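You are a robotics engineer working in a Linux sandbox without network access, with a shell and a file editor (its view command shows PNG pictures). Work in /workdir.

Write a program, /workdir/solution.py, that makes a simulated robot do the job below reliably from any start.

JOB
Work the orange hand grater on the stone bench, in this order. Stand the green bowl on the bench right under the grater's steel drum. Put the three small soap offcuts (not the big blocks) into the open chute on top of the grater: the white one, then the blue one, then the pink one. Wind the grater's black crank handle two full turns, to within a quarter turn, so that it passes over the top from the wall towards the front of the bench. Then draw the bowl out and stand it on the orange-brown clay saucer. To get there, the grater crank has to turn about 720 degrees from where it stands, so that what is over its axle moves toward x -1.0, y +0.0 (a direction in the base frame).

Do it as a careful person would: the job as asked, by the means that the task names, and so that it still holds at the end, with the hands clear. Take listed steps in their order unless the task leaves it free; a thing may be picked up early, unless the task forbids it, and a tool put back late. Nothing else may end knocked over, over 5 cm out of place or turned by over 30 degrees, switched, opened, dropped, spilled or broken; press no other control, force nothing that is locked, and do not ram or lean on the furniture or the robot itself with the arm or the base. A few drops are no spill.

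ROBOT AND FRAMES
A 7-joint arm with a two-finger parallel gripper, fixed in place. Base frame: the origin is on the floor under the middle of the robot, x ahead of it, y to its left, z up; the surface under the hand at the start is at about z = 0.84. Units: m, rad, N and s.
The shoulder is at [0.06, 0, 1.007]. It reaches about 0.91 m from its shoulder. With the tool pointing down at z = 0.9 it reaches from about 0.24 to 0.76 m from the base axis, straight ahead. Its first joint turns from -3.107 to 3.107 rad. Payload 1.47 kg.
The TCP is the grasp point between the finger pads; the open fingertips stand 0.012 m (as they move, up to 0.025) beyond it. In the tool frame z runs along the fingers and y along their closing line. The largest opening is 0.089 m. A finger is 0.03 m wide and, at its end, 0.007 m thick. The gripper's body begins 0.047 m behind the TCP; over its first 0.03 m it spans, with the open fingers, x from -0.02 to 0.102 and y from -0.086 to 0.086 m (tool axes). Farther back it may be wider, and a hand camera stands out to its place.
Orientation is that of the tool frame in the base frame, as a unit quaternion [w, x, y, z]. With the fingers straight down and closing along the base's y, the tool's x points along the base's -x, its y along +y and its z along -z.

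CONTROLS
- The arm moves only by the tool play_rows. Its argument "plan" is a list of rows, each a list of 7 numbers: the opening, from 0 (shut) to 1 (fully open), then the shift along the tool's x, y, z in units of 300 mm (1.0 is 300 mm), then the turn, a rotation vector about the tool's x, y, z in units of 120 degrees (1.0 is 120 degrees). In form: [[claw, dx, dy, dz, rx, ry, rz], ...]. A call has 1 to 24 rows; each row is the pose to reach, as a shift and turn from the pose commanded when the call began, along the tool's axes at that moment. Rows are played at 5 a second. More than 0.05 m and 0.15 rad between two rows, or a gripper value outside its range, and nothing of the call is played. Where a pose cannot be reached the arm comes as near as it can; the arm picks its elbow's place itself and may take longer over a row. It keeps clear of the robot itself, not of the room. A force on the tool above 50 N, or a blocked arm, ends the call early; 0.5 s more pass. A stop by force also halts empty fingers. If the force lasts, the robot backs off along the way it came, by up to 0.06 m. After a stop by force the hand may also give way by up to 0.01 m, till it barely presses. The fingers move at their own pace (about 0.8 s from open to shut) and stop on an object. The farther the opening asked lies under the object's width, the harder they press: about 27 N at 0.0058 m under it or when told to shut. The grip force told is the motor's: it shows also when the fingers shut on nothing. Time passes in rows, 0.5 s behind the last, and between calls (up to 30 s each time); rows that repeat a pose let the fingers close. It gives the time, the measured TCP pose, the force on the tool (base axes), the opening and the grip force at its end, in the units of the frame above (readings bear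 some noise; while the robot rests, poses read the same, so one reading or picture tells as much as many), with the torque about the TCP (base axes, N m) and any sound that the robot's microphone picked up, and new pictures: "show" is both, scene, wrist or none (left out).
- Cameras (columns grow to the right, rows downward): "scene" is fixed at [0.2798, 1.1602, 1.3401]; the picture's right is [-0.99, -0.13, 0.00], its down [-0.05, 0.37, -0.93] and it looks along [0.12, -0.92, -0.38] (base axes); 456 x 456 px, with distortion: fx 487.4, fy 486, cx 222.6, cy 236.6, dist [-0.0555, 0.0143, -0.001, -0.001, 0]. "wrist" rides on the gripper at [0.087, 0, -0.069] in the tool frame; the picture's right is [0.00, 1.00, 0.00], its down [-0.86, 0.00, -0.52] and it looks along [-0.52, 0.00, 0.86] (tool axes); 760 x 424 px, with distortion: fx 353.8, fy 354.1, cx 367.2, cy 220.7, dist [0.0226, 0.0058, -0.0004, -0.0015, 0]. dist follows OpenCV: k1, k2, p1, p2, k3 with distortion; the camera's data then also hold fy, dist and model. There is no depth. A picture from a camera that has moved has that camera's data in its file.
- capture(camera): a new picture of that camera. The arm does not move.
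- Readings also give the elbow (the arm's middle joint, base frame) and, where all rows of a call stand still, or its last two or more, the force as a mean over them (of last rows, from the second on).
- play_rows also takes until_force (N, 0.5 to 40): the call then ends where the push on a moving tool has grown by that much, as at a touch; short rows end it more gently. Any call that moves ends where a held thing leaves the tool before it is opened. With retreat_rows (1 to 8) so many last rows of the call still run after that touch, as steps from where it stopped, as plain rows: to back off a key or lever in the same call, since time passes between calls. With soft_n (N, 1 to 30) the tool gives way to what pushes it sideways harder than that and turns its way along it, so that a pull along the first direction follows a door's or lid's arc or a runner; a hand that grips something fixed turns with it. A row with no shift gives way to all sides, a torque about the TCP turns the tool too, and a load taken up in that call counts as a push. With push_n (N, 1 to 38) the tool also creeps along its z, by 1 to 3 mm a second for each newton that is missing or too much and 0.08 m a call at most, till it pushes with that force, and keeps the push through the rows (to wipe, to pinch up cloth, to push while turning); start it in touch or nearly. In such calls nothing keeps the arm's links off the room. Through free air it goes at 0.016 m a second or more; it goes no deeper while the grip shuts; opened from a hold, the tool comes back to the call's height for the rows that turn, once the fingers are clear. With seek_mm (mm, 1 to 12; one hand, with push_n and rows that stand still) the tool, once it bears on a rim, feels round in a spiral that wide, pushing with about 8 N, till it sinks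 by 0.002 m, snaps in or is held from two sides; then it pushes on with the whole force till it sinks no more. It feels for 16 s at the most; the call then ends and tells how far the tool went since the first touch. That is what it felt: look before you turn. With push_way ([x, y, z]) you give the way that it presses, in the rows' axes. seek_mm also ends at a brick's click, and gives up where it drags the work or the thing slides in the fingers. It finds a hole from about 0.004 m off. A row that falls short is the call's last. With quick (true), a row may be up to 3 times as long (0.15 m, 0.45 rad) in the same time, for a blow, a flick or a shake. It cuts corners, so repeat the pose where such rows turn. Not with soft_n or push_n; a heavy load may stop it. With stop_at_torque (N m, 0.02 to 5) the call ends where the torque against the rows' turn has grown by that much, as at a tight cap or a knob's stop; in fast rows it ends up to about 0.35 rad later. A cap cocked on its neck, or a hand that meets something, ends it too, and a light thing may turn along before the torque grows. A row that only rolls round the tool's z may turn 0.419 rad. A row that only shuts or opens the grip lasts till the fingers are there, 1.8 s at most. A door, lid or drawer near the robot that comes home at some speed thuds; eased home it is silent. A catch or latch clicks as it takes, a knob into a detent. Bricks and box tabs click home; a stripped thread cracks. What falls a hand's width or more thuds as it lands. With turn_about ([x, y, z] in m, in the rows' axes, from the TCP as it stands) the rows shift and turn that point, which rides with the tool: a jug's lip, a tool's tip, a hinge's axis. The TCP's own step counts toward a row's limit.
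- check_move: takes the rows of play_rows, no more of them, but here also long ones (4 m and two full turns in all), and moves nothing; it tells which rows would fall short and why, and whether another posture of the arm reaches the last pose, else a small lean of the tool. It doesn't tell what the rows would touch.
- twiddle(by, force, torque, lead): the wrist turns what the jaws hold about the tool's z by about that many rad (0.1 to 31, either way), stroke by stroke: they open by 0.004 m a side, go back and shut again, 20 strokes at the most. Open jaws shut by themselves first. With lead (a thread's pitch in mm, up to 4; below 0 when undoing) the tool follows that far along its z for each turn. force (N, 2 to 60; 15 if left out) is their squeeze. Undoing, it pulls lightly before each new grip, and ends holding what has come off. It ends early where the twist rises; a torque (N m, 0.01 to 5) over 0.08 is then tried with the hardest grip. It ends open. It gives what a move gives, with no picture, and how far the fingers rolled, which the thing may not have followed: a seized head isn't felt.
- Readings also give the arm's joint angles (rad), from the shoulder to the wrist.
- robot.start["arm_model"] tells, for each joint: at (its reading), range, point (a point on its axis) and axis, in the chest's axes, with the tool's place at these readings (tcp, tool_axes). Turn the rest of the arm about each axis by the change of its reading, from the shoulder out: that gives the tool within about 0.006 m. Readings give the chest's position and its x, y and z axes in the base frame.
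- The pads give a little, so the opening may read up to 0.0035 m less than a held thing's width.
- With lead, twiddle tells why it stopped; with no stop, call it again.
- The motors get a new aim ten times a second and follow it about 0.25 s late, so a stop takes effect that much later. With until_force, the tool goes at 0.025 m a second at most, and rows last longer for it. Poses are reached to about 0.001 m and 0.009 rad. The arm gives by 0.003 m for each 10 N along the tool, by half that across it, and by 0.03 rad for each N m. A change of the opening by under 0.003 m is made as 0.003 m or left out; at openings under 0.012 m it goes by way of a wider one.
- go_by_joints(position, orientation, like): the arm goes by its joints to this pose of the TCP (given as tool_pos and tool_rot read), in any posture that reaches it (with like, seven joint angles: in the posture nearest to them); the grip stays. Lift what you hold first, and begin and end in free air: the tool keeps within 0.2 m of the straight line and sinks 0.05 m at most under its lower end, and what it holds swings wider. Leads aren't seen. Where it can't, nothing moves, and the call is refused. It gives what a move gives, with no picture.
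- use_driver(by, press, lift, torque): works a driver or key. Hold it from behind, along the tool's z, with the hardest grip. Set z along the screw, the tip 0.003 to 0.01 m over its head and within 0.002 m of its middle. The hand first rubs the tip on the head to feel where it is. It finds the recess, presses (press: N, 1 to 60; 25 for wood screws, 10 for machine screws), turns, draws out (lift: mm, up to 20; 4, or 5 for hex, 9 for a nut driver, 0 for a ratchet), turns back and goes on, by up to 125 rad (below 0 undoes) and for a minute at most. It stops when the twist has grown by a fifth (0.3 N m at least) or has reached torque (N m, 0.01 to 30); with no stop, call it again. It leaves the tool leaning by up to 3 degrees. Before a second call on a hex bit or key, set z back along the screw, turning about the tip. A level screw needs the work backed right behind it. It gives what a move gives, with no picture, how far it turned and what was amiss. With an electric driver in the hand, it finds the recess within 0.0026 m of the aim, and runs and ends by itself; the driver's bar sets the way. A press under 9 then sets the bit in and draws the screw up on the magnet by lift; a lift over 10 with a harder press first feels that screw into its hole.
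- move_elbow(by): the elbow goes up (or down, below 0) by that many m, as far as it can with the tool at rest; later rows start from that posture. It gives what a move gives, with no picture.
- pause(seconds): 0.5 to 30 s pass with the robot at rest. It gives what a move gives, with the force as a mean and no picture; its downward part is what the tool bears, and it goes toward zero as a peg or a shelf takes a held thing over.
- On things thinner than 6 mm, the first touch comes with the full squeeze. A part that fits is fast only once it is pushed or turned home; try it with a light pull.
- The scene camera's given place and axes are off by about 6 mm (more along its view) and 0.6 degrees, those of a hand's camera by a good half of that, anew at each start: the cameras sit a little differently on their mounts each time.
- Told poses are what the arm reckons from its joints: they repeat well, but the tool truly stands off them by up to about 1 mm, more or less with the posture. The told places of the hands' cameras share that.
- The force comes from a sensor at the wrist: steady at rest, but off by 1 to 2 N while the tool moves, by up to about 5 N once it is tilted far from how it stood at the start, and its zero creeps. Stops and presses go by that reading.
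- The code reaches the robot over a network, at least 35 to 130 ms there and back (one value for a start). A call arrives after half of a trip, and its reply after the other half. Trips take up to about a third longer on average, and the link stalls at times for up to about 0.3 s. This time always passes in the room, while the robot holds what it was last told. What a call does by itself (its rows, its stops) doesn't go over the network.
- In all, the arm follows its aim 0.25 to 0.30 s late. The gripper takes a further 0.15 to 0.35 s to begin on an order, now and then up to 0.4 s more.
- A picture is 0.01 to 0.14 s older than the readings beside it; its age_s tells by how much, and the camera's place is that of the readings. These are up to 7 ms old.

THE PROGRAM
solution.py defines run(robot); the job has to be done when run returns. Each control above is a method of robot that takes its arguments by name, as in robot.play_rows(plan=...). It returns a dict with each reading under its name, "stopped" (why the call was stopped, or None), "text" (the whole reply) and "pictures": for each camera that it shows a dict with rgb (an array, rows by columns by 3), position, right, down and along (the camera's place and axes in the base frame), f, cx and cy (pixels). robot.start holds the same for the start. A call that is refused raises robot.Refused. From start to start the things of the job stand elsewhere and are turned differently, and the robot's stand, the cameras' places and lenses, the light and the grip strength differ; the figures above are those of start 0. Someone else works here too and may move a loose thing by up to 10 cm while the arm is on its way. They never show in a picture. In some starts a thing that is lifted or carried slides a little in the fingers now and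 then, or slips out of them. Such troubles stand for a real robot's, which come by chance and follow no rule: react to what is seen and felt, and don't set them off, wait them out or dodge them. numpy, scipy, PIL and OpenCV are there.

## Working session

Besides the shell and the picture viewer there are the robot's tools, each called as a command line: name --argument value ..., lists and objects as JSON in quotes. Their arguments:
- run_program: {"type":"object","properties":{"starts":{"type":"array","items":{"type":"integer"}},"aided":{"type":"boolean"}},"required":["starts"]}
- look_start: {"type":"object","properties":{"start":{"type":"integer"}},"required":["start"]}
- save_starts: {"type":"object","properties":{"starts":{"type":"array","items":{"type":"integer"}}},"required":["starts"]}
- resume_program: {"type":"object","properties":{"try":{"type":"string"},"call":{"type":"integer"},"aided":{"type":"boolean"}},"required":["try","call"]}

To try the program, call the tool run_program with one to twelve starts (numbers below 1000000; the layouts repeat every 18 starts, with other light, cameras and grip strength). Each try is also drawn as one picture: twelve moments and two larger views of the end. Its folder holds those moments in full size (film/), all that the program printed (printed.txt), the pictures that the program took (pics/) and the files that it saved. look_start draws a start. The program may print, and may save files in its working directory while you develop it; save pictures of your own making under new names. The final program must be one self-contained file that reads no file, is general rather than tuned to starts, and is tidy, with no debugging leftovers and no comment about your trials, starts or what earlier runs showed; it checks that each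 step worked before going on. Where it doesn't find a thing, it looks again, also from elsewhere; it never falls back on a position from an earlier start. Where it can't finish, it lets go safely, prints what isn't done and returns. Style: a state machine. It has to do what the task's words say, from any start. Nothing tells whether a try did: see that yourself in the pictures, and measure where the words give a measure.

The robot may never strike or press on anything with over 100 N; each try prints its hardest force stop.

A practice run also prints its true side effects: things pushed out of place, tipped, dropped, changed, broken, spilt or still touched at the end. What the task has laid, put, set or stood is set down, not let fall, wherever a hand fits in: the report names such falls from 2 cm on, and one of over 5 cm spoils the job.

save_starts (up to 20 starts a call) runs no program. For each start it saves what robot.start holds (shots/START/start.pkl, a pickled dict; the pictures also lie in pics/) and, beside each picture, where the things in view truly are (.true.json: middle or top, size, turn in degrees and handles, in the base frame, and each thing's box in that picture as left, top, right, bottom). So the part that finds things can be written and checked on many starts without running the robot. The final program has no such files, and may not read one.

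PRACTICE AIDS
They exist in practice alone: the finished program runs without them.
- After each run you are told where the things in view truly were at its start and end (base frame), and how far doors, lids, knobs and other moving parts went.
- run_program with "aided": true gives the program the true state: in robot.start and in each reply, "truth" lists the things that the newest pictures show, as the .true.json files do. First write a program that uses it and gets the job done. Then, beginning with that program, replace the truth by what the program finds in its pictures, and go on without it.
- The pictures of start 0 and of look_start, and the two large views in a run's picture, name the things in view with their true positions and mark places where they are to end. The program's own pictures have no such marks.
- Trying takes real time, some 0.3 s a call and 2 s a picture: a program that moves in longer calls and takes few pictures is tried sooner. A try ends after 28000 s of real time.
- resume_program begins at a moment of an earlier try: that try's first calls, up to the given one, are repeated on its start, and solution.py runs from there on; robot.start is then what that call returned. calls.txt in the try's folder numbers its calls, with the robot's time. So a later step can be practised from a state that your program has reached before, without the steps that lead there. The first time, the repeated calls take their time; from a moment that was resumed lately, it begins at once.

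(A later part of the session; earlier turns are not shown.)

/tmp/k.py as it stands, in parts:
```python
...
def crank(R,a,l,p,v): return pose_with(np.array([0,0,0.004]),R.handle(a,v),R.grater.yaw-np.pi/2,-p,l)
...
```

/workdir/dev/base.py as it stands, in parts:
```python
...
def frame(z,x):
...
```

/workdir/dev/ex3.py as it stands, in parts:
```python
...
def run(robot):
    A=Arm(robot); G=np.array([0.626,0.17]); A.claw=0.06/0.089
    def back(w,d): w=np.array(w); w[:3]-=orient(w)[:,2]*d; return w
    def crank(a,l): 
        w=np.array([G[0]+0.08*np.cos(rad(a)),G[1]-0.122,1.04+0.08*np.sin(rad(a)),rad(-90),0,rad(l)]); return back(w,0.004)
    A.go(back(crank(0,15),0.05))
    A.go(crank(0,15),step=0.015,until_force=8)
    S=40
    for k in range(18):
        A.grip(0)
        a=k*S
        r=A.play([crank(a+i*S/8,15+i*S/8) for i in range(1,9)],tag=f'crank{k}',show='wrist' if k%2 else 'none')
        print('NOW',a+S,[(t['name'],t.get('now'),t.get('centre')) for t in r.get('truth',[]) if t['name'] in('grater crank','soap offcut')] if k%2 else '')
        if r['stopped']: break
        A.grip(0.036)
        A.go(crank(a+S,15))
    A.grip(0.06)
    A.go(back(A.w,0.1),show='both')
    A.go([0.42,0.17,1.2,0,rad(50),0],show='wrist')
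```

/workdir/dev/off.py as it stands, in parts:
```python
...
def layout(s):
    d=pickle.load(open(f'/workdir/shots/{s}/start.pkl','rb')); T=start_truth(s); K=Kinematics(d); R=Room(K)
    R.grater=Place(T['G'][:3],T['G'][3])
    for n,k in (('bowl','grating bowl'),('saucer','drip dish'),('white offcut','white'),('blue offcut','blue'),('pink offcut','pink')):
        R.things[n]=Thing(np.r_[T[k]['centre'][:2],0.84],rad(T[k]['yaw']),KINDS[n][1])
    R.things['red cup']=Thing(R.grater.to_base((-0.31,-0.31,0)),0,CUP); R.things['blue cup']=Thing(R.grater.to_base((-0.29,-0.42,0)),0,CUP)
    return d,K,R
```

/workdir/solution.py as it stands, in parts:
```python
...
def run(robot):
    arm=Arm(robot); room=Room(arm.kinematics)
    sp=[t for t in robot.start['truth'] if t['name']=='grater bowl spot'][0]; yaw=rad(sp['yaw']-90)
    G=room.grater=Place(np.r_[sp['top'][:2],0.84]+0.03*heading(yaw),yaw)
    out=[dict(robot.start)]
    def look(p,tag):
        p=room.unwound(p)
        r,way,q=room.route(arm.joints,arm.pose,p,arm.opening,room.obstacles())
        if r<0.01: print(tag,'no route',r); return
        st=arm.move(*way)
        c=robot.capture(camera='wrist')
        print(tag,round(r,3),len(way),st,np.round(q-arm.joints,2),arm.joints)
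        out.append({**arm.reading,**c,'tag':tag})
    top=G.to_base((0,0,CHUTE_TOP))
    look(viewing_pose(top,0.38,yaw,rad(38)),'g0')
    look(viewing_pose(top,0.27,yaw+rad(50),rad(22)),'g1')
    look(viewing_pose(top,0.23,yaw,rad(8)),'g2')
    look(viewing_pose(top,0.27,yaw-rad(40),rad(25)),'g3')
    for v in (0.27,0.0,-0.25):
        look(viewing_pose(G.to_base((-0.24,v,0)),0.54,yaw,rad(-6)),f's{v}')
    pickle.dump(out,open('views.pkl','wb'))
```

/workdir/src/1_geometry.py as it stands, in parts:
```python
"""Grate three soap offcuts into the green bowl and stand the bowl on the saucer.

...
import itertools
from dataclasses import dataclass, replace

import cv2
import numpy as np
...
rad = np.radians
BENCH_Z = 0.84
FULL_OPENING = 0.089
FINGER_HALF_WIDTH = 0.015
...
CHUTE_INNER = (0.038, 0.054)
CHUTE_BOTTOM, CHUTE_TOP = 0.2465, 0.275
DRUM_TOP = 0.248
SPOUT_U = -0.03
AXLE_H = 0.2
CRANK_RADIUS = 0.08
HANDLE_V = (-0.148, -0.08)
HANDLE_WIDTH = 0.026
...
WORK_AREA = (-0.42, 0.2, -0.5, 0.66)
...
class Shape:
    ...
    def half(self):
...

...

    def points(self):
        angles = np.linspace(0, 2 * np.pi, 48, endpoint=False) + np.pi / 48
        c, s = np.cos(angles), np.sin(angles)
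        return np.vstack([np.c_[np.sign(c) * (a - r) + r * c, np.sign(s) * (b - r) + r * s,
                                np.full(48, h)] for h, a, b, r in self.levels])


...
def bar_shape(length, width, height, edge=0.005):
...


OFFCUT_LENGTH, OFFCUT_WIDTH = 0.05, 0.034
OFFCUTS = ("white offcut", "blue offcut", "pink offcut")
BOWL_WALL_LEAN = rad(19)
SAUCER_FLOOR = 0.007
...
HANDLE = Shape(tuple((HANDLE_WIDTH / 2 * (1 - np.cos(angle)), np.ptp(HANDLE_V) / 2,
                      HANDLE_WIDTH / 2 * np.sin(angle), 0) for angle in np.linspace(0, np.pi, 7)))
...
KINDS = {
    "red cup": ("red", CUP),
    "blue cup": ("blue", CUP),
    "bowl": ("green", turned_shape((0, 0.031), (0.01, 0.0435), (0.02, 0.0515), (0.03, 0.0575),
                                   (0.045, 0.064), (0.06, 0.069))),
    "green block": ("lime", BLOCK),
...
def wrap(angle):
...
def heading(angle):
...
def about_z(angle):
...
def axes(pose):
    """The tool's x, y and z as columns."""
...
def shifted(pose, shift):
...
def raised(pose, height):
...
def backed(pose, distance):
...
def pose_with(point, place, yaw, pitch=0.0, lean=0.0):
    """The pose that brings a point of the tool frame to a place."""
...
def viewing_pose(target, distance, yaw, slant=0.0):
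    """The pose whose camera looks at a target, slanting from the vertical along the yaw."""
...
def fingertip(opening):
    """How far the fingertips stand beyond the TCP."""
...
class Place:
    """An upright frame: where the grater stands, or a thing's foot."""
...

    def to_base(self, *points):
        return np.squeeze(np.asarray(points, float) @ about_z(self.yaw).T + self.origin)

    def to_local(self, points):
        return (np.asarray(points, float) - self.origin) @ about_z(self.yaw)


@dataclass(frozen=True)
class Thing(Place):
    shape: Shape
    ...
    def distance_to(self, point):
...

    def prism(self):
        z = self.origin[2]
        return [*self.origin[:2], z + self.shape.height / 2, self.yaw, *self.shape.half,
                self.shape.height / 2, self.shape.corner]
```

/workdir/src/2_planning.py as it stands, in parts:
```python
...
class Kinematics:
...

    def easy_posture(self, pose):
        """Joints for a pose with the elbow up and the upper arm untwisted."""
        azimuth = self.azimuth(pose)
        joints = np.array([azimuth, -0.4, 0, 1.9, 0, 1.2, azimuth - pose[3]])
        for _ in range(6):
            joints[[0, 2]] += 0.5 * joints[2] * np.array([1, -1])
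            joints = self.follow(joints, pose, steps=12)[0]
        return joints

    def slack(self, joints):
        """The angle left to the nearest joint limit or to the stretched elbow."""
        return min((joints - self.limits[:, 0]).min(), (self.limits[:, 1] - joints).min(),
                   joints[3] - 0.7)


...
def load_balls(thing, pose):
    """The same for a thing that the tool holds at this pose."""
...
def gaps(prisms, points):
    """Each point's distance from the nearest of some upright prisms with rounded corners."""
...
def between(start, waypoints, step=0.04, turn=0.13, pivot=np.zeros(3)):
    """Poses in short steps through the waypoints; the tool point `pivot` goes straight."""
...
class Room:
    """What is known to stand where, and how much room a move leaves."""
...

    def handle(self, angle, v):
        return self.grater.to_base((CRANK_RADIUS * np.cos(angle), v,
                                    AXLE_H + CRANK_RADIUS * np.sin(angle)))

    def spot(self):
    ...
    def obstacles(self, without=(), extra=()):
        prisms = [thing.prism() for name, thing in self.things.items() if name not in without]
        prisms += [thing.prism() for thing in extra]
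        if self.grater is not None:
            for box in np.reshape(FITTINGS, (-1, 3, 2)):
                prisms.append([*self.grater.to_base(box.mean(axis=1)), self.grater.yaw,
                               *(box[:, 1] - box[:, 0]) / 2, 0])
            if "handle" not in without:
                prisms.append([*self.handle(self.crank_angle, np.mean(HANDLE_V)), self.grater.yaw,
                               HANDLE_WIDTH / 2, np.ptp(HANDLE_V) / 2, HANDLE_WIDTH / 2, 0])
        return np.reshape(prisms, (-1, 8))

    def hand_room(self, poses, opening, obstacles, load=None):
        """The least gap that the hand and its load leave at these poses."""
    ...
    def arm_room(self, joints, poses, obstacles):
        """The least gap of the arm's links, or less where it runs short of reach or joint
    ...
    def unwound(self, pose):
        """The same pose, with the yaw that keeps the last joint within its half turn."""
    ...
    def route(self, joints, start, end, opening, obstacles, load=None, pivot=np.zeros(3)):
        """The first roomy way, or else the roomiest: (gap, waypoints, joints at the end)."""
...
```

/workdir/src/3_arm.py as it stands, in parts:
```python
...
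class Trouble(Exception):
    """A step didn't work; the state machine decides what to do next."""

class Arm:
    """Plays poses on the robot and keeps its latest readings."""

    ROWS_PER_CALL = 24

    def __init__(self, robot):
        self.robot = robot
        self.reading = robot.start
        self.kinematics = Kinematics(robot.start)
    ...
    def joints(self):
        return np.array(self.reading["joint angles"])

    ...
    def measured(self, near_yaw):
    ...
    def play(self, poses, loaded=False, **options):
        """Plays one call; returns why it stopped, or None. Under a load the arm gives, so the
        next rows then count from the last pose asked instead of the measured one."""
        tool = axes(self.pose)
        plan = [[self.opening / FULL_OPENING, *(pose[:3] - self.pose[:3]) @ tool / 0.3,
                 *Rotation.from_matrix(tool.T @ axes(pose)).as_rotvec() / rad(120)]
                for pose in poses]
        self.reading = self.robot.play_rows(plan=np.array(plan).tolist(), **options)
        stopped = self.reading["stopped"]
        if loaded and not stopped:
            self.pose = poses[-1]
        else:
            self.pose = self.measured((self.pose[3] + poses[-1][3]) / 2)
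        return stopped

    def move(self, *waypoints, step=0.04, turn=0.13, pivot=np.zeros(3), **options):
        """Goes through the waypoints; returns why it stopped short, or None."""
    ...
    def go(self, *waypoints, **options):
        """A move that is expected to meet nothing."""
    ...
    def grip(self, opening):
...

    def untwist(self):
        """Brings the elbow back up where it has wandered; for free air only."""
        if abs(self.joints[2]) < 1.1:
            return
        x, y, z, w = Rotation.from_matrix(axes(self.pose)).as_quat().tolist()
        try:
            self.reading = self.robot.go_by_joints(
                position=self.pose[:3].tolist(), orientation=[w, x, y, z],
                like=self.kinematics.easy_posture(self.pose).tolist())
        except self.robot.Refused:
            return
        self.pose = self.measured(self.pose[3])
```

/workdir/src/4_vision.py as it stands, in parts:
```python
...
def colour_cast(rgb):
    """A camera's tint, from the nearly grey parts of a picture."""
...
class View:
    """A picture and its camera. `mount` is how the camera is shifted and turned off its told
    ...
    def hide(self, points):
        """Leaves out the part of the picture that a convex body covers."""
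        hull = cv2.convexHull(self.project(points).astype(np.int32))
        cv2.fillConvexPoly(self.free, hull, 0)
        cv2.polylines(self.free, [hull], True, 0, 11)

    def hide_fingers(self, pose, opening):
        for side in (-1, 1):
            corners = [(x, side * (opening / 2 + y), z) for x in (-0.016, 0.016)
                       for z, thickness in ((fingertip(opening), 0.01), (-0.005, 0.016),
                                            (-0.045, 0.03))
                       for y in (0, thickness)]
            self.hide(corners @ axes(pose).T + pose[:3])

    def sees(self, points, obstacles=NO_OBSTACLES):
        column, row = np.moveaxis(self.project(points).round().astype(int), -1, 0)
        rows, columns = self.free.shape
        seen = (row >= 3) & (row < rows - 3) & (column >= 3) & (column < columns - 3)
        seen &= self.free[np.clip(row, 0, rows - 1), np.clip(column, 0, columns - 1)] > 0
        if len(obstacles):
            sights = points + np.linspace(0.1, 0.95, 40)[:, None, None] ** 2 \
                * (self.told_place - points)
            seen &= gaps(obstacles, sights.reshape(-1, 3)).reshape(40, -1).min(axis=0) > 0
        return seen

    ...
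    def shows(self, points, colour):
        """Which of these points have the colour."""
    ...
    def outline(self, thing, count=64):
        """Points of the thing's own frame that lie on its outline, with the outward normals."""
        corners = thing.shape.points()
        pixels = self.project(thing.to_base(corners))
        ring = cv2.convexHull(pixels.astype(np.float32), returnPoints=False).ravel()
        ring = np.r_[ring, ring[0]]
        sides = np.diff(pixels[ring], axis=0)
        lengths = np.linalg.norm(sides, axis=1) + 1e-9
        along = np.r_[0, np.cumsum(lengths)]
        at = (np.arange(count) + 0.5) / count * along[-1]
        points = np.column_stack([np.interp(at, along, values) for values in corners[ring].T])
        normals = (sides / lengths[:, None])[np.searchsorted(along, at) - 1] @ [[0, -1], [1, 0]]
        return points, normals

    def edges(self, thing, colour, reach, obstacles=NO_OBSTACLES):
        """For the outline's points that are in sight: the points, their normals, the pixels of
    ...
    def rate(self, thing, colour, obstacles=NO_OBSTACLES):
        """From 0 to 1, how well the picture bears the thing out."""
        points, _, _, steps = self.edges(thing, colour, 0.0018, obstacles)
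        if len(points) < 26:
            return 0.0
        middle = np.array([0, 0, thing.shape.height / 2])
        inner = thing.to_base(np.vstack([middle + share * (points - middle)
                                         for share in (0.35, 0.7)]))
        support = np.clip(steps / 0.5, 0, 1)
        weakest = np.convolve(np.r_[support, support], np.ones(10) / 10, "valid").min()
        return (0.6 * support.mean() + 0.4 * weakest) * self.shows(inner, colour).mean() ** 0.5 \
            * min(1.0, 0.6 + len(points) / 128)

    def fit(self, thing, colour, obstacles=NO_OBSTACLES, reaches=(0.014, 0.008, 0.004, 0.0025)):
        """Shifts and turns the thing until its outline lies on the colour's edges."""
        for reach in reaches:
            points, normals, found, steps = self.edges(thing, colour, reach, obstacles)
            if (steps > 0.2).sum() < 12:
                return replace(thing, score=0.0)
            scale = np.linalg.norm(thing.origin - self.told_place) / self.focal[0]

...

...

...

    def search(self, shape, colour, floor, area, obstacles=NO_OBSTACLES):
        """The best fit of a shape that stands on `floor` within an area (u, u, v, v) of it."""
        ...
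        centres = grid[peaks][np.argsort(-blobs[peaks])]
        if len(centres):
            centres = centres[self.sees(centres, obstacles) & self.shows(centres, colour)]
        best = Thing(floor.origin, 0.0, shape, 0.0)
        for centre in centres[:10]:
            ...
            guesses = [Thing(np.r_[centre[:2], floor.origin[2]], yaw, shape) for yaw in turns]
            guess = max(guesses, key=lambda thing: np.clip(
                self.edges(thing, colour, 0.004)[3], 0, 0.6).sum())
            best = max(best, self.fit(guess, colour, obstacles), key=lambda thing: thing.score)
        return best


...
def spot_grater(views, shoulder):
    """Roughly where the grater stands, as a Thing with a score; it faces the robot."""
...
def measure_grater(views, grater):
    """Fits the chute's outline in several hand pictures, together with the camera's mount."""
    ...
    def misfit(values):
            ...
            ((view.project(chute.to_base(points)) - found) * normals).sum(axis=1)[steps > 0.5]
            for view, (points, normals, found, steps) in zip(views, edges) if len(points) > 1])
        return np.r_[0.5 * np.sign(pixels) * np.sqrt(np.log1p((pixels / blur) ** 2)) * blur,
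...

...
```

```bash
cd /workdir && python - <<'E'
p='/workdir/src/1_geometry.py'; s=open(p).read()
a=s.index('    def prism(self):')
s=s[:a]+'''    def prisms(self):
        """Upright prisms (middle, yaw, half sizes, corner radius) that hold the thing."""
        shape = self.shape
        levels = shape.levels if shape.is_round else \\
            ((0,), (shape.height, *shape.half, shape.corner))
        return [[*self.origin[:2], self.origin[2] + (low[0] + high[0]) / 2, self.yaw, *high[1:3],
                 (high[0] - low[0]) / 2, high[3]] for low, high in zip(levels, levels[1:])]
'''
s=s.replace('''    def to_local(self, points):
        return (np.asarray(points, float) - self.origin) @ about_z(self.yaw)
''','''    def to_local(self, points):
        return (np.asarray(points, float) - self.origin) @ about_z(self.yaw)

    def at_height(self, height):
        return Place(self.origin + (0, 0, height), self.yaw)
''')
s=s.replace('''    def to_base(self, *points):
        return np.squeeze(np.asarray(points, float) @ about_z(self.yaw).T + self.origin)''','''    def to_base(self, points):
        return np.asarray(points, float) @ about_z(self.yaw).T + self.origin''')
s=s.replace('''    def points(self):
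        angles''','''    @cached_property
    def points(self):
        angles''').replace('from dataclasses import dataclass, replace\n','from dataclasses import dataclass, replace\nfrom functools import cached_property\n')
s=s.replace('''OFFCUTS = (''','''OFFCUTS = (''')
open(p,'w').write(s)

p='/workdir/src/2_planning.py'; s=open(p).read()
s=s.replace('thing.shape.points()','thing.shape.points')
s=s.replace('''        prisms = [thing.prism() for name, thing in self.things.items() if name not in without]
        prisms += [thing.prism() for thing in extra]
''','''        things = [thing for name, thing in self.things.items() if name not in without]
        prisms = [prism for thing in (*things, *extra) for prism in thing.prisms()]
''')
s=s.replace('''                prisms.append([*self.handle(self.crank_angle, np.mean(HANDLE_V)), self.grater.yaw,
                               HANDLE_WIDTH / 2, np.ptp(HANDLE_V) / 2, HANDLE_WIDTH / 2, 0])
''','''                prisms += self.handle(self.crank_angle).prisms()
''')
s=s.replace('''    def handle(self, angle, v):
        return self.grater.to_base((CRANK_RADIUS * np.cos(angle), v,
                                    AXLE_H + CRANK_RADIUS * np.sin(angle)))
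''','''    def on_handle(self, angle, v):
        """A point of the handle's axis; the angle grows from the wall's side over the top."""
        return self.grater.to_base((CRANK_RADIUS * np.cos(angle), v,
                                    AXLE_H + CRANK_RADIUS * np.sin(angle)))

    def handle(self, angle):
        foot = self.on_handle(angle, np.mean(HANDLE_V)) - (0, 0, HANDLE_WIDTH / 2)
        return Thing(foot, self.grater.yaw + np.pi / 2, HANDLE)
''')
open(p,'w').write(s)

p='/workdir/src/4_vision.py'; s=open(p).read()
s=s.replace('thing.shape.points()','thing.shape.points')
s=s.replace('cv2.polylines(self.free, [hull], True, 0, 11)','cv2.polylines(self.free, [hull], True, 0, 5)').replace('for x in (-0.016, 0.016)','for x in (-0.015, 0.015)')
a=s.index('        if len(points) < 26:'); b=s.index('    def fit(self')
s=s[:a]+'''        middle = np.array([0, 0, thing.shape.height / 2])
        inner = thing.to_base(np.vstack([middle + share * (points - middle)
                                         for share in (0.3, 0.6, 0.85)]))
        inner = inner[self.sees(inner, obstacles)]
        if len(points) < 12 or not len(inner):
            return 0.0
        support = np.clip(steps / 0.5, 0, 1)
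        weakest = np.convolve(np.r_[support, support], np.ones(10) / 10, "valid").min()
        return (0.6 * support.mean() + 0.4 * weakest) * self.shows(inner, colour).mean() ** 0.5 \\
            * min(1.0, 0.45 + len(points) / 110)

'''+s[b:]
s=s.replace('''            guess = max(guesses, key=lambda thing: np.clip(
                self.edges(thing, colour, 0.004)[3], 0, 0.6).sum())
            best = max(best, self.fit(guess, colour, obstacles), key=lambda thing: thing.score)
''','''            guesses.sort(key=lambda thing: -np.clip(self.edges(thing, colour, cell)[3], 0, 1).sum())
            best = max(best, *(self.fit(guess, colour, obstacles) for guess in guesses[:2]),
                       key=lambda thing: thing.score)
''')
s=s.replace('''        if len(obstacles):
            sights''','''        if len(obstacles) and len(points):
            sights''')
s=s.replace('''        if len(centres):
            centres = centres[self.sees(centres, obstacles) & self.shows(centres, colour)]
''','''        centres = centres[self.sees(centres, obstacles)]
''')
s=s.replace(''' if len(points) > 1])''','])')
s+='''

def measure_crank(views, room):
    """The crank's angle, or None where the pictures don't show its handle."""
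    obstacles = room.obstacles(without=["handle"])

    def rate(angle):
        points = np.array([room.on_handle(angle, v) for v in np.linspace(-0.14, -0.095, 6)])
        return np.mean([view.sees(points, obstacles) & view.shows(points, "black")
                        for view in views])

    def sharpness(angle):
        return sum(np.clip(view.edges(room.handle(angle), "black", 0.002, obstacles)[3], 0, 1).sum()
                   for view in views)

    angles = rad(np.arange(-180, 180, 3))
    shares = np.array([rate(angle) for angle in angles])
    if shares.max() < 0.3:
        return None
    angle = max(angles[shares >= 0.8 * shares.max()], key=sharpness)
    return max(angle + rad(np.arange(-3, 3.1, 1)), key=sharpness)


class Eyes:
    """Takes the pictures and keeps the room's list of things up to date."""

    SURE = 0.68

    def __init__(self, robot, arm, room):
        self.robot, self.arm, self.room = robot, arm, room
        self.casts = {camera: colour_cast(picture["rgb"])
                      for camera, picture in robot.start["pictures"].items()}
        self.mount = np.zeros(6)
        self.tumbled = set()

    def scene_view(self):
        return View(self.robot.capture(camera="scene")["pictures"]["scene"], self.casts["scene"])

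    def hand_view(self):
        picture = self.robot.capture(camera="wrist")["pictures"]["wrist"]
        view = View(picture, self.casts["wrist"], self.mount)
        view.hide_fingers(self.arm.pose, self.arm.width)
        return view

    def find(self, view, name, height=0.0, extra=()):
        """The thing as this view shows it, standing so high over the bench; or None."""
        colour, shape = KINDS[name]
        shapes = [shape]
        if name in OFFCUTS and name in self.tumbled:
            shapes += [bar_shape(OFFCUT_LENGTH, shape.height, OFFCUT_WIDTH),
                       bar_shape(OFFCUT_WIDTH, shape.height, OFFCUT_LENGTH)]
        floor, obstacles = self.room.grater.at_height(height), self.room.obstacles([name], extra)
        thing = max((view.search(shape, colour, floor, WORK_AREA, obstacles) for shape in shapes),
                    key=lambda thing: thing.score)
        return thing if thing.score >= (0.5 if "cup" in name else self.SURE) else None

    def scan(self, view, names):
        """Notes what the view shows of these things, unless they were seen much better."""
        for name in names:
            thing, known = self.find(view, name), self.room.things.get(name)
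            if thing and (known is None or thing.score > known.score - 0.15):
                self.room.things[name] = thing
'''
open(p,'w').write(s)

p='/workdir/src/3_arm.py'; s=open(p).read()
a=s.index('    def untwist(self):')
s=s[:a]+'''    def raise_elbow(self):
        """Brings the elbow back up where it has wandered to a side."""
        if abs(self.joints[2] * np.sin(self.joints[1])) > 0.35:
            self.reading = self.robot.move_elbow(by=0.15)
            self.pose = self.measured(self.pose[3])
'''
open(p,'w').write(s)
p='/workdir/src/2_planning.py'; s=open(p).read()
a=s.index('    def easy_posture'); b=s.index('    def slack')
open('/workdir/dev/easy.txt','w').write(s[a:b])
open(p,'w').write(s[:a]+s[b:])
E
cat > src/5_hands.py <<'E'


# ---------------------------------------------------------------------------- handling

@dataclass(frozen=True)
class Grasp:
    """A way to hold a thing: the tool's `point` lies at `offset` from the thing's foot, in axes
    that turn with the hand's yaw, and the thing is turned by `twist` against that yaw."""
    point: tuple
    offset: tuple
    pitch: float
    lean: float
    width: float
    opening: float
    twist: float = 0.0

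    def pose(self, foot, yaw):
        return pose_with(self.point, foot + about_z(yaw) @ self.offset, yaw, self.pitch, self.lean)

    def foot(self):
        """The thing's foot in the tool frame."""
        pose = self.pose(np.zeros(3), 0.0)
        return -pose[:3] @ axes(pose)

    def load(self, shape):
        return load_balls(Thing(np.zeros(3), self.twist, shape), self.pose(np.zeros(3), 0.0))


def rim_grasps(grater):
    """(penalty, grasp, yaw) round the bowl's rim; those on the bench's front side are best."""
    for side, opening, turn in itertools.product((1, -1), (0.036, 0.024), range(-180, 180, 15)):
        grasp = Grasp((0, 0, 0.003), (0, side * 0.0705, 0.061), 0.0, -side * BOWL_WALL_LEAN,
                      0.006, opening)
        yield (0.1 * (0.036 - opening) + 3e-5 * abs(turn), grasp,
               grater.yaw + side * np.pi / 2 + rad(turn))


def bar_grasps(bar, depth, for_chute):
    """(penalty, grasp, yaw) for an offcut, with the fingers' lowest corners at most `depth` under
    its top. Closing squares it up. For the chute it is held across its width, at a mild pitch."""
    pitches = (22, 12, 30) if for_chute else (22, 12, 0, 30, 42, 55)
    for across, pitch, slant, margin, back in itertools.product(
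            (1,) if for_chute else (1, 0), pitches, (0, -18, 18, -32, 32), (0.024, 0.012), (0, 1)):
        width, length = 2 * bar.shape.half[across], 2 * bar.shape.half[1 - across]
        if not across and abs(slant) > 20:
            continue
        penalty = 2e-4 * abs(pitch - 22) + 2e-4 * abs(slant) + 0.3 * (0.024 - margin) \
            + (0 if across else 0.004)
        pitch, slant = rad(pitch), rad(slant)
        grasp = Grasp((-FINGER_HALF_WIDTH, 0, fingertip(width)),
                      (0.016 * np.sin(pitch) - FINGER_HALF_WIDTH * np.cos(pitch), 0,
                       max(0.003, bar.shape.height - depth)), pitch, 0.0, width,
                      width * np.cos(slant) + 0.8 * length * abs(np.sin(slant)) + margin,
                      0.0 if across else np.pi / 2)
        yield penalty, grasp, bar.yaw - grasp.twist + back * np.pi + slant


@dataclass(frozen=True)
class Visit:
    """Where the hand takes or leaves a thing. The empty hand comes and goes along its fingers;
    with the thing it passes through the poses of `door`, listed from the inside out."""
    grasp: Grasp
    pose: np.ndarray
    door: list


class Hands:
    """Looks for things, picks them up and sets them down."""

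    STAND_OFF = 0.09
    LEAST_GAP = 0.002
    TOUCH = 3.0

    def __init__(self, robot):
        self.arm = Arm(robot)
        self.room = Room(self.arm.kinematics)
        self.eyes = Eyes(robot, self.arm, self.room)
        self.on_bench = list(KINDS)
        self.name = self.shape = self.grasp = None

    # Getting about

    def plan(self, pose, obstacles, opening):
        """The room's route from where the arm is, with whatever it holds."""
        if self.grasp is None:
            return self.room.route(self.arm.joints, self.arm.pose, pose, opening, obstacles)
        return self.room.route(self.arm.joints, self.arm.pose, pose, self.grasp.width, obstacles,
                               self.grasp.load(self.shape), self.grasp.foot())

    def reach(self, pose):
        """Goes to a pose if there is a clear way; tells whether there was."""
        self.arm.raise_elbow()
        pose, obstacles = self.room.unwound(pose), self.room.obstacles()
        gap, waypoints, _ = self.plan(pose, obstacles, self.arm.opening)
        here = self.room.hand_room([self.arm.pose], self.arm.width, obstacles)
        if gap < min(self.LEAST_GAP, here - 0.002):
            return False
        if self.grasp is None:
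            self.arm.go(*waypoints)
        else:
            self.arm.go(*waypoints, step=0.025, turn=0.1, pivot=self.grasp.foot())
            self.check_hold()
        return True

    def travel(self, pose):
        if not self.reach(pose):
            raise Trouble("there is no clear way")

    def set_opening(self, opening):
        if abs(opening - self.arm.opening) > 0.001:
            self.arm.grip(opening)

    # Looking

    def look_from(self, u, v, h, distance, turn, slant):
        """A hand picture of a point in the grater's frame, or None where the arm can't go."""
        grater = self.room.grater
        pose = viewing_pose(grater.to_base((u, v, h)), distance, grater.yaw + rad(turn), rad(slant))
        if not self.reach(pose):
            return None
        if self.grasp is None:
            self.set_opening(FULL_OPENING)
        return self.eyes.hand_view()

    def survey(self, names, least=1):
        """Looks over the bench, from more and more places, until these things are found."""
        places = [(-0.24, 0, 0, 0.54, 0, -6), (-0.19, 0.3, 0, 0.42, 25, 12),
                  (-0.17, -0.27, 0, 0.46, -10, 8), (-0.02, 0, 0, 0.36, 0, 42),
                  (-0.02, 0.13, 0, 0.36, -25, 35), (-0.02, -0.13, 0, 0.36, 25, 35),
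                  (-0.02, -0.33, 0, 0.36, -15, 38), (-0.28, 0.05, 0, 0.33, 70, 0),
                  (-0.25, -0.3, 0, 0.33, -70, 0), (-0.15, 0.42, 0, 0.36, 45, 30)]
        things = self.room.things
        for count, place in enumerate(places, 1):
            if view := self.look_from(*place):
                self.eyes.scan(view, self.on_bench)
            if count >= least and all(name in things and things[name].score > 0.88 - 0.04 * count
                                      for name in names):
                return
        missing = [name for name in names if name not in things]
        self.eyes.tumbled.update(missing)
        if missing:
            raise Trouble(f"the {' and the '.join(missing)} can't be seen")

    def locate(self, name):
        if name not in self.room.things:
            self.survey([name])
        return self.room.things[name]

    def sight(self, name):
        """Finds a thing anew from where the hand is; None if it isn't to be seen from here."""
        known = self.room.things.pop(name, None)
        view = self.eyes.hand_view()
        height = 0.0 if known is None else known.origin[2] - self.room.grater.origin[2]
        thing = self.eyes.find(view, name, height)
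        if thing:
            self.room.things[name] = thing
        self.eyes.scan(view, [other for other in self.on_bench if other != name])
        return thing

    # Choosing a grasp

    def doorway(self, pose, grasp, load, obstacles):
        """The best short way out into the open with a load: (gap, poses)."""
        ways = []
        for lift, out, yaw in itertools.product((0.02, 0.04), (0, 0.06, 0.12),
                                                (self.room.grater.yaw, pose[3])):
            door = [raised(pose, 0.01), shifted(raised(pose, lift), -out * heading(yaw))]
            gap = self.room.hand_room(between(door[0], door, 0.008), grasp.width, obstacles, load)
            open_space = self.room.hand_room(door[1:], grasp.width, obstacles, load)
            ways.append((min(gap, 0.008) + 0.5 * min(open_space, 0.02) - 0.02 * (out + lift),
                         gap, door))
        return max(ways, key=lambda way: way[0])[1:]

    def choose(self, foot, shape, options, obstacles):
        """The best of the (penalty, grasp, yaw) that leaves room and is in reach; or None."""
        rated = []
        for penalty, grasp, yaw in options:
            pose = self.room.unwound(grasp.pose(foot, yaw))
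            line = between(backed(pose, self.STAND_OFF), [pose], 0.01)
            gap = self.room.hand_room(line, grasp.opening, obstacles)
            if gap >= self.LEAST_GAP:
                rated.append((penalty - min(gap, 0.015), grasp, pose))
        for _, grasp, pose in sorted(rated, key=lambda option: option[0])[:60]:
            gap, door = self.doorway(pose, grasp, grasp.load(shape), obstacles)
            if gap <= 0:
                continue
            way = [backed(pose, self.STAND_OFF), pose, *door]
            way = way if self.grasp is None else way[::-1]
            gap, _, joints = self.plan(way[0], obstacles, grasp.opening)
            if gap >= self.LEAST_GAP and \
                    self.room.arm_room(joints, between(way[0], way[1:]), obstacles)[0] > 0.005:
                return Visit(grasp, pose, door)
        return None

    # Taking and leaving

    def pick(self, name, grasps):
        """Takes a thing by one of `grasps(thing)`, after a last look from close by."""
        for _ in range(5):
            thing = self.locate(name)
            visit = self.choose(thing.origin, thing.shape, grasps(thing),
                                self.room.obstacles([name]))
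            if visit is None:
                raise OutOfReach(name)
            grasp = visit.grasp
            if grasp.opening < self.arm.opening:
                self.set_opening(grasp.opening)
            self.travel(backed(visit.pose, self.STAND_OFF))
            self.set_opening(grasp.opening)
            seen = self.sight(name)
            if seen is None or seen.shape != thing.shape:
                continue
            turn = 0.0 if seen.shape.is_round else wrap(2 * (seen.yaw - thing.yaw)) / 2
            pose = grasp.pose(seen.origin, visit.pose[3] + turn)
            if seen.distance_to(thing.origin) < 0.012 and abs(turn) < rad(12) and \
                    self.room.hand_room([pose], grasp.opening, self.room.obstacles([name])) > 0:
                break
        else:
            raise Trouble(f"the {name} isn't where it was seen")

        self.arm.go(backed(pose, 0.045))
        self.arm.go(pose, step=0.004, until_force=2 * self.TOUCH)
        self.arm.grip(0.0)
        del self.room.things[name]
        if abs(self.arm.width - grasp.width) > 0.0035:
            self.arm.grip(grasp.opening)
            raise Trouble(f"the fingers didn't close on the {name} as they should")
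        self.name, self.shape, self.grasp = name, seen.shape, grasp
        self.on_bench.remove(name)
        self.arm.go(*(step + pose - visit.pose for step in visit.door), step=0.012)
        self.check_hold()

    def holds(self):
        return self.grasp is not None and self.arm.width > self.grasp.width - 0.0035

    def check_hold(self):
        if not self.holds():
            raise Trouble(f"the {self.name} slipped out of the fingers")

    def lower(self, pose):
        """Comes down to a pose until something touches; tells how far above it that was."""
        self.arm.move(pose, step=0.002, until_force=self.TOUCH)
        return self.arm.pose[2] - pose[2]

    def let_go(self, opening):
        self.arm.grip(opening)
        self.name = self.shape = self.grasp = None

    def forget_load(self):
        """Notes that the held thing is back on the bench, in a place to be found."""
        self.on_bench = [name for name in KINDS if name == self.name or name in self.on_bench]
        self.name = self.shape = self.grasp = None

    def visit_for(self, foot, without=()):
        """How to set the held thing down at a place, with as little turning as will do."""
        options = [(2e-5 * abs(turn), self.grasp, self.arm.pose[3] + rad(turn))
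                   for turn in range(-180, 180, 15)]
        return self.choose(foot, self.shape, options, self.room.obstacles(without))

    def set_down(self, visit):
        """Sets the held thing down from the outer end of a visit's door, and backs off."""
        name, shape, grasp = self.name, self.shape, self.grasp
        self.arm.go(visit.door[0], step=0.005, until_force=2 * self.TOUCH)
        self.lower(raised(visit.pose, -0.012))
        self.check_hold()
        foot = visit.pose[:3] + axes(visit.pose) @ grasp.foot()
        self.arm.grip(grasp.opening)
        self.forget_load()
        self.room.things[name] = Thing(foot, visit.pose[3] + grasp.twist, shape)
        self.arm.go(backed(self.arm.pose, 0.03), step=0.01)
        self.arm.go(backed(visit.pose, self.STAND_OFF))

    def put_aside(self):
        """Sets the held thing down on a free part of the bench, away from the grater."""
        grater = self.room.grater
        bowl_in_place = Thing(self.room.spot(), 0.0, KINDS["bowl"][1])
        places = grater.to_base([(u, v, 0) for u in np.arange(-0.31, -0.16, 0.02)
                                 for v in np.arange(-0.24, 0.4, 0.02)])
        space = gaps(self.room.obstacles(extra=[bowl_in_place]), places + (0, 0, 0.03)) \
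            - self.shape.half[0]
        to_shoulder = np.linalg.norm(places[:, :2] - self.arm.kinematics.shoulder[:2], axis=1)
        merit = np.minimum(space, 0.075) + 0.3 * np.minimum(to_shoulder, 0.4) \
            - 0.05 * np.linalg.norm(places - self.arm.pose[:3], axis=1)
        for foot in places[np.argsort(-merit)][:40:4]:
            if visit := self.visit_for(foot):
                self.travel(visit.door[-1])
                self.set_down(visit)
                return
        raise Trouble(f"there is no free place for the {self.name}")

    def get_clear(self):
        """After a trouble: sets down what is held and draws the hand back."""
        if self.grasp is not None:
            self.arm.grip(0.0)
            if self.holds():
                self.arm.move(raised(self.arm.pose, 0.012), step=0.004, until_force=self.TOUCH)
                self.put_aside()
                return
            self.eyes.tumbled.add(self.name)
            self.forget_load()
        if self.arm.opening < self.arm.width - 0.002:
            self.arm.grip(self.arm.width + 0.012)
        obstacles = self.room.obstacles()
        ways = [backed(self.arm.pose, 0.08), raised(self.arm.pose, 0.08)]
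        if self.room.grater is not None:
            ways.append(shifted(raised(self.arm.pose, 0.03), -0.08 * heading(self.room.grater.yaw)))
        way = max(ways, key=lambda pose: min(0.005, self.room.hand_room(
            between(self.arm.pose, [pose], 0.01)[1:], self.arm.width, obstacles)))
        self.arm.move(way, step=0.005, until_force=4 * self.TOUCH)
E
python - <<'E'
p='/workdir/src/3_arm.py'; s=open(p).read()
s=s.replace('''class Arm:''','''class OutOfReach(Trouble):
    """No grasp on a thing leaves room for the hand."""

    def __init__(self, name):
        super().__init__(f"the hand doesn't fit round the {name}")


class Arm:''')
open(p,'w').write(s)
E
cat > src/6_job.py <<'E'


# ---------------------------------------------------------------------------- the job

class Job:
    """The state machine. Each state does one step, checks it and returns the next state; after
    a trouble the hand gets clear and the same state runs again."""

    MOST_TROUBLES = 6
    STROKE = rad(36)
    CHUTE_PITCHES = (22, 27, 32, 37)

    def __init__(self, robot):
        self.robot = robot
        self.hands = Hands(robot)
        self.arm, self.room, self.eyes = self.hands.arm, self.hands.room, self.hands.eyes
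        self.in_chute = []
        self.crank_goal = None
        self.to_do = ["the bowl under the drum", *(f"the {name} into the chute" for name in OFFCUTS),
                      "two turns of the crank", "the bowl onto the saucer"]

    def run(self):
        state, troubles = self.find_grater, 0
        while state:
            try:
                if troubles:
                    self.hands.get_clear()
                state, troubles = state(), 0
            except (Trouble, self.robot.Refused) as trouble:
                print(f"{state.__name__}: {trouble}")
                troubles += 1
                if troubles > self.MOST_TROUBLES:
                    state, troubles = None if state == self.give_up else self.give_up, 0
        print("Not done: " + "; ".join(self.to_do) if self.to_do else "The job is done.")

    def tick(self, step):
        if step in self.to_do:
            self.to_do.remove(step)

    def find_grater(self):
        shoulder = self.arm.kinematics.shoulder
        self.room.grater = None
        scene = self.eyes.scene_view()
        guess = spot_grater([scene, self.eyes.hand_view()], shoulder)
        for azimuth in (self.arm.kinematics.azimuth(guess.origin), *rad([0, -45, -90, 45, 90])):
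            target = np.r_[shoulder[:2], BENCH_Z + CHUTE_TOP] + 0.62 * heading(azimuth)
            if not self.hands.reach(viewing_pose(target, 0.42, azimuth, rad(42))):
                continue
            views = [self.eyes.hand_view()]
            for evidence in (views + [scene], views):
                grater, _ = measure_grater(views, spot_grater(evidence, shoulder))
                if grater.score > 0.6:
                    self.room.grater = grater
                    return self.inspect_grater
        raise Trouble("the grater can't be seen")

    def inspect_grater(self):
        views = [self.hands.look_from(0, 0, CHUTE_TOP, *sight)
                 for sight in ((0.38, 0, 38), (0.27, 50, 22), (0.23, 0, 8), (0.27, -40, 25))]
        views = [view for view in views if view]
        if len(views) < 2:
            raise Trouble("the chute can't be seen from enough sides")
        grater, mount = measure_grater(views, self.room.grater)
        if grater.score < 0.45:
            raise Trouble("the chute's outline doesn't fit")
        self.room.grater, self.eyes.mount = grater, mount
        self.read_crank(views)
        self.crank_goal = self.room.crank_angle + 4 * np.pi
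        for view in views:
            self.eyes.scan(view, KINDS)
        return self.survey

    def survey(self):
        self.hands.survey(["bowl", "saucer", *OFFCUTS], least=3)
        return self.make_room

    def make_room(self):
        """Moves offcuts that lie where the bowl goes, or that it would shut in."""
        bowl = Thing(self.room.spot(), 0.0, KINDS["bowl"][1])
        for name in OFFCUTS[len(self.in_chute):]:
            offcut = self.hands.locate(name)
            if offcut.distance_to(bowl.origin) < 0.105 or not self.hands.choose(
                    offcut.origin, offcut.shape, self.chute_grasps(name)(offcut),
                    self.room.obstacles([name, "bowl"], [bowl])):
                self.shift_offcut(name)
        return self.place_bowl

    def shift_offcut(self, name):
        try:
            self.hands.pick(name, lambda offcut: bar_grasps(offcut, 0.02, for_chute=False))
        except OutOfReach:
            if self.hands.locate("bowl").distance_to(self.room.things[name].origin) > 0.2:
                raise
            self.pick_bowl()
            self.hands.put_aside()
            raise
        self.hands.put_aside()

    def pick_bowl(self):
        self.hands.pick("bowl", lambda bowl: rim_grasps(self.room.grater))

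    def bowl_is_placed(self, tolerance):
        bowl = self.hands.sight("bowl")
        if bowl is None:
            self.hands.look_from(SPOUT_U, 0, 0.04, 0.33, 0, 45)
            bowl = self.hands.sight("bowl") or self.hands.locate("bowl")
        return bowl.distance_to(self.room.spot()) < tolerance

    def place_bowl(self):
        self.pick_bowl()
        visit = self.hands.visit_for(self.room.spot())
        if visit is None:
            raise Trouble("there is no room for the bowl under the drum")
        self.hands.travel(visit.door[-1])
        self.hands.set_down(visit)
        if not self.bowl_is_placed(0.01):
            raise Trouble("the bowl isn't right under the drum")
        self.tick("the bowl under the drum")
        return self.feed if len(self.in_chute) < len(OFFCUTS) else self.check_grater

    @staticmethod
    def chute_grasps(name):
        """The last offcut is held high, so that the fingers stay above its neighbours."""
        depth = 0.013 if name == OFFCUTS[-1] else 0.016
        return lambda offcut: bar_grasps(offcut, depth, for_chute=True)

    def feed(self):
        """The first two offcuts go against the chute's side walls, the last one between them."""
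        name, side = OFFCUTS[len(self.in_chute)], (1, -1, 0)[len(self.in_chute)]
        try:
            self.hands.pick(name, self.chute_grasps(name))
        except OutOfReach:
            return self.make_room
        shape = self.hands.shape
        pitch = self.drop_in_chute(0.015 * side)
        if side:
            self.push_to_wall(shape, side, pitch)
        self.arm.go(backed(self.arm.pose, 0.06))
        self.hands.set_opening(FULL_OPENING)
        self.eyes.hand_view()
        self.in_chute.append(shape)
        self.tick(f"the {name} into the chute")
        return self.feed if len(self.in_chute) < len(OFFCUTS) else self.check_grater

    def drop_in_chute(self, v):
        """Lays the held offcut on the drum and lifts the hand out; returns the hand's pitch."""
        hands, grater, grasp = self.hands, self.room.grater, self.hands.grasp

        def pose_at(v, h, pitch):
            return self.room.unwound(
                pose_with(grasp.foot(), grater.to_base((0, v, h)), grater.yaw, pitch))

        # The way in leads from a side, so that an offcut that slips misses the bowl.
        flank = np.copysign(0.13, grater.to_local(self.arm.pose[:3])[1])
        over = CHUTE_TOP + 0.02
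        obstacles = self.room.obstacles()
        for side, pitch in itertools.product((flank, -flank), rad(self.CHUTE_PITCHES)):
            gate, above = pose_at(side, over, pitch), pose_at(v, over, pitch)
            gap, _, joints = hands.plan(gate, obstacles, grasp.width)
            way = between(gate, [above, pose_at(0.05, over, pitch), pose_at(-0.05, over, pitch)])
            if min(gap, self.room.hand_room(way, grasp.width, obstacles),
                   self.room.arm_room(joints, way, obstacles)[0]) > 0.008:
                break
        else:
            raise Trouble("the chute is out of reach")
        hands.travel(gate)
        self.arm.go(above, step=0.02)
        hands.check_hold()

        floor = DRUM_TOP - 0.004
        if len(self.in_chute) == 2:
            floor = DRUM_TOP + max(shape.height for shape in self.in_chute) + 0.002 \
                - grasp.offset[2]
        for shift in (0, 0.003, -0.003):
            self.arm.go(pose_at(v + shift, over - 0.008, pitch), step=0.004, until_force=hands.TOUCH)
            short = hands.lower(pose_at(v + shift, floor, pitch))
            hands.check_hold()
            if floor + short < DRUM_TOP + 0.0155:
                break
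            self.arm.go(pose_at(v + shift, over - 0.008, pitch))
        else:
            self.arm.go(above)
            raise Trouble(f"the {hands.name} doesn't go into the chute")
        hands.let_go(grasp.width + 0.006)
        self.arm.go(raised(self.arm.pose, over + 0.005 - floor - short), step=0.01)
        return pitch

    def push_to_wall(self, shape, side, pitch):
        """Slides the offcut along the drum with one finger; the other passes outside the wall."""
        grater, width = self.room.grater, 2 * shape.half[1]

        def pad_at(v, h):
            corner = (-FINGER_HALF_WIDTH, side * FULL_OPENING / 2, fingertip(FULL_OPENING))
            return self.room.unwound(
                pose_with(corner, grater.to_base((-0.008, side * v, h)), grater.yaw, pitch))

        start, end = 0.015 - width / 2 - 0.006, CHUTE_INNER[1] - width
        low = DRUM_TOP + shape.height - 0.011
        self.hands.set_opening(FULL_OPENING)
        self.arm.go(pad_at(start, CHUTE_TOP + 0.008))
        if self.hands.lower(pad_at(start, low)) < 0.004:
            self.arm.move(pad_at(end + 0.004, low), step=0.0015, until_force=self.hands.TOUCH)
            self.arm.go(shifted(self.arm.pose, -side * 0.003 * heading(grater.yaw + np.pi / 2)))
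        self.arm.go(raised(self.arm.pose, 0.04), step=0.015)

    def check_grater(self):
        """Before winding: the bowl still stands under the drum."""
        self.hands.look_from(SPOUT_U, 0, 0.04, 0.33, 0, 45)
        return self.wind if self.bowl_is_placed(0.015) else self.place_bowl

    def read_crank(self, views):
        angle = measure_crank([view for view in views if view], self.room) if any(views) else None
        if angle is None:
            raise Trouble("the crank's handle can't be seen")
        self.room.crank_angle += wrap(angle - self.room.crank_angle)

    def look_at_crank(self):
        self.read_crank([self.hands.look_from(0, -0.1, AXLE_H, *sight)
                         for sight in ((0.32, 0, 12), (0.33, 20, 45))])

    def crank_pose(self, angle, v, lean):
        """The hand leans away from the hub, with its closing line across the handle."""
        return self.room.unwound(pose_with((0, 0, 0.004), self.room.on_handle(angle, v),
                                           self.room.grater.yaw - np.pi / 2, rad(-20), lean))

    def plan_stroke(self, angle, turn, joints):
        """The poses of one stroke, in which the hand turns along with the crank."""
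        obstacles = self.room.obstacles(["handle"])
        strokes = []
        for v, lean in itertools.product((-0.115, -0.125), (17, 8, 26)):
            poses = [self.crank_pose(angle + step, v, rad(lean) + step)
                     for step in np.linspace(0, turn, 7)]
            room = min(self.room.hand_room(poses, HANDLE_WIDTH + 0.012, obstacles),
                       self.room.arm_room(joints, between(self.arm.pose, poses), obstacles)[0])
            strokes.append((min(room, 0.012) - 1e-4 * abs(lean - 17), poses))
        room, poses = max(strokes, key=lambda stroke: stroke[0])
        if room < 0:
            raise Trouble("there is no room for the hand at the crank")
        return poses

    def wind(self):
        """Turns the crank stroke by stroke, letting the handle go between them."""
        self.look_at_crank()
        if abs(self.crank_goal - self.room.crank_angle) < rad(12):
            self.tick("two turns of the crank")
            return self.serve
        self.hands.set_opening(HANDLE_WIDTH + 0.024)
        self.hands.travel(backed(self.crank_pose(self.room.crank_angle, -0.115, rad(17)), 0.07))
        angles = np.linspace(self.room.crank_angle, self.crank_goal, 1 + int(np.ceil(
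            abs(self.crank_goal - self.room.crank_angle) / self.STROKE - 0.1)))
        for count, (angle, following) in enumerate(zip(angles, angles[1:])):
            poses = self.plan_stroke(angle, following - angle, self.arm.joints)
            if count:
                self.arm.go(poses[0], pivot=np.array([0, 0, 0.004]))
            else:
                self.arm.go(poses[0], step=0.005, until_force=8)
            self.arm.grip(0.0)
            if abs(self.arm.width - HANDLE_WIDTH) > 0.005:
                raise Trouble("the fingers missed the crank's handle")
            self.arm.go(*poses[1:], loaded=True, until_force=40)
            self.room.crank_angle = following
            self.arm.grip(HANDLE_WIDTH + 0.012)
        self.arm.go(backed(self.arm.pose, 0.07), step=0.015)
        return self.wind

    def serve(self):
        hands = self.hands
        hands.locate("saucer")
        self.pick_bowl()
        for _ in range(4):
            saucer = self.room.things["saucer"]
            visit = hands.visit_for(saucer.to_base((0, 0, SAUCER_FLOOR)), without=["saucer"])
            if visit is None:
                raise Trouble("there is no room for the bowl on the saucer")
            hands.travel(visit.door[-1])
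            if self.find_saucer_under(self.arm.pose[:3] + axes(self.arm.pose) @ hands.grasp.foot()) \
                    .distance_to(saucer.origin) < 0.012:
                break
        shift = self.room.things["saucer"].origin - saucer.origin
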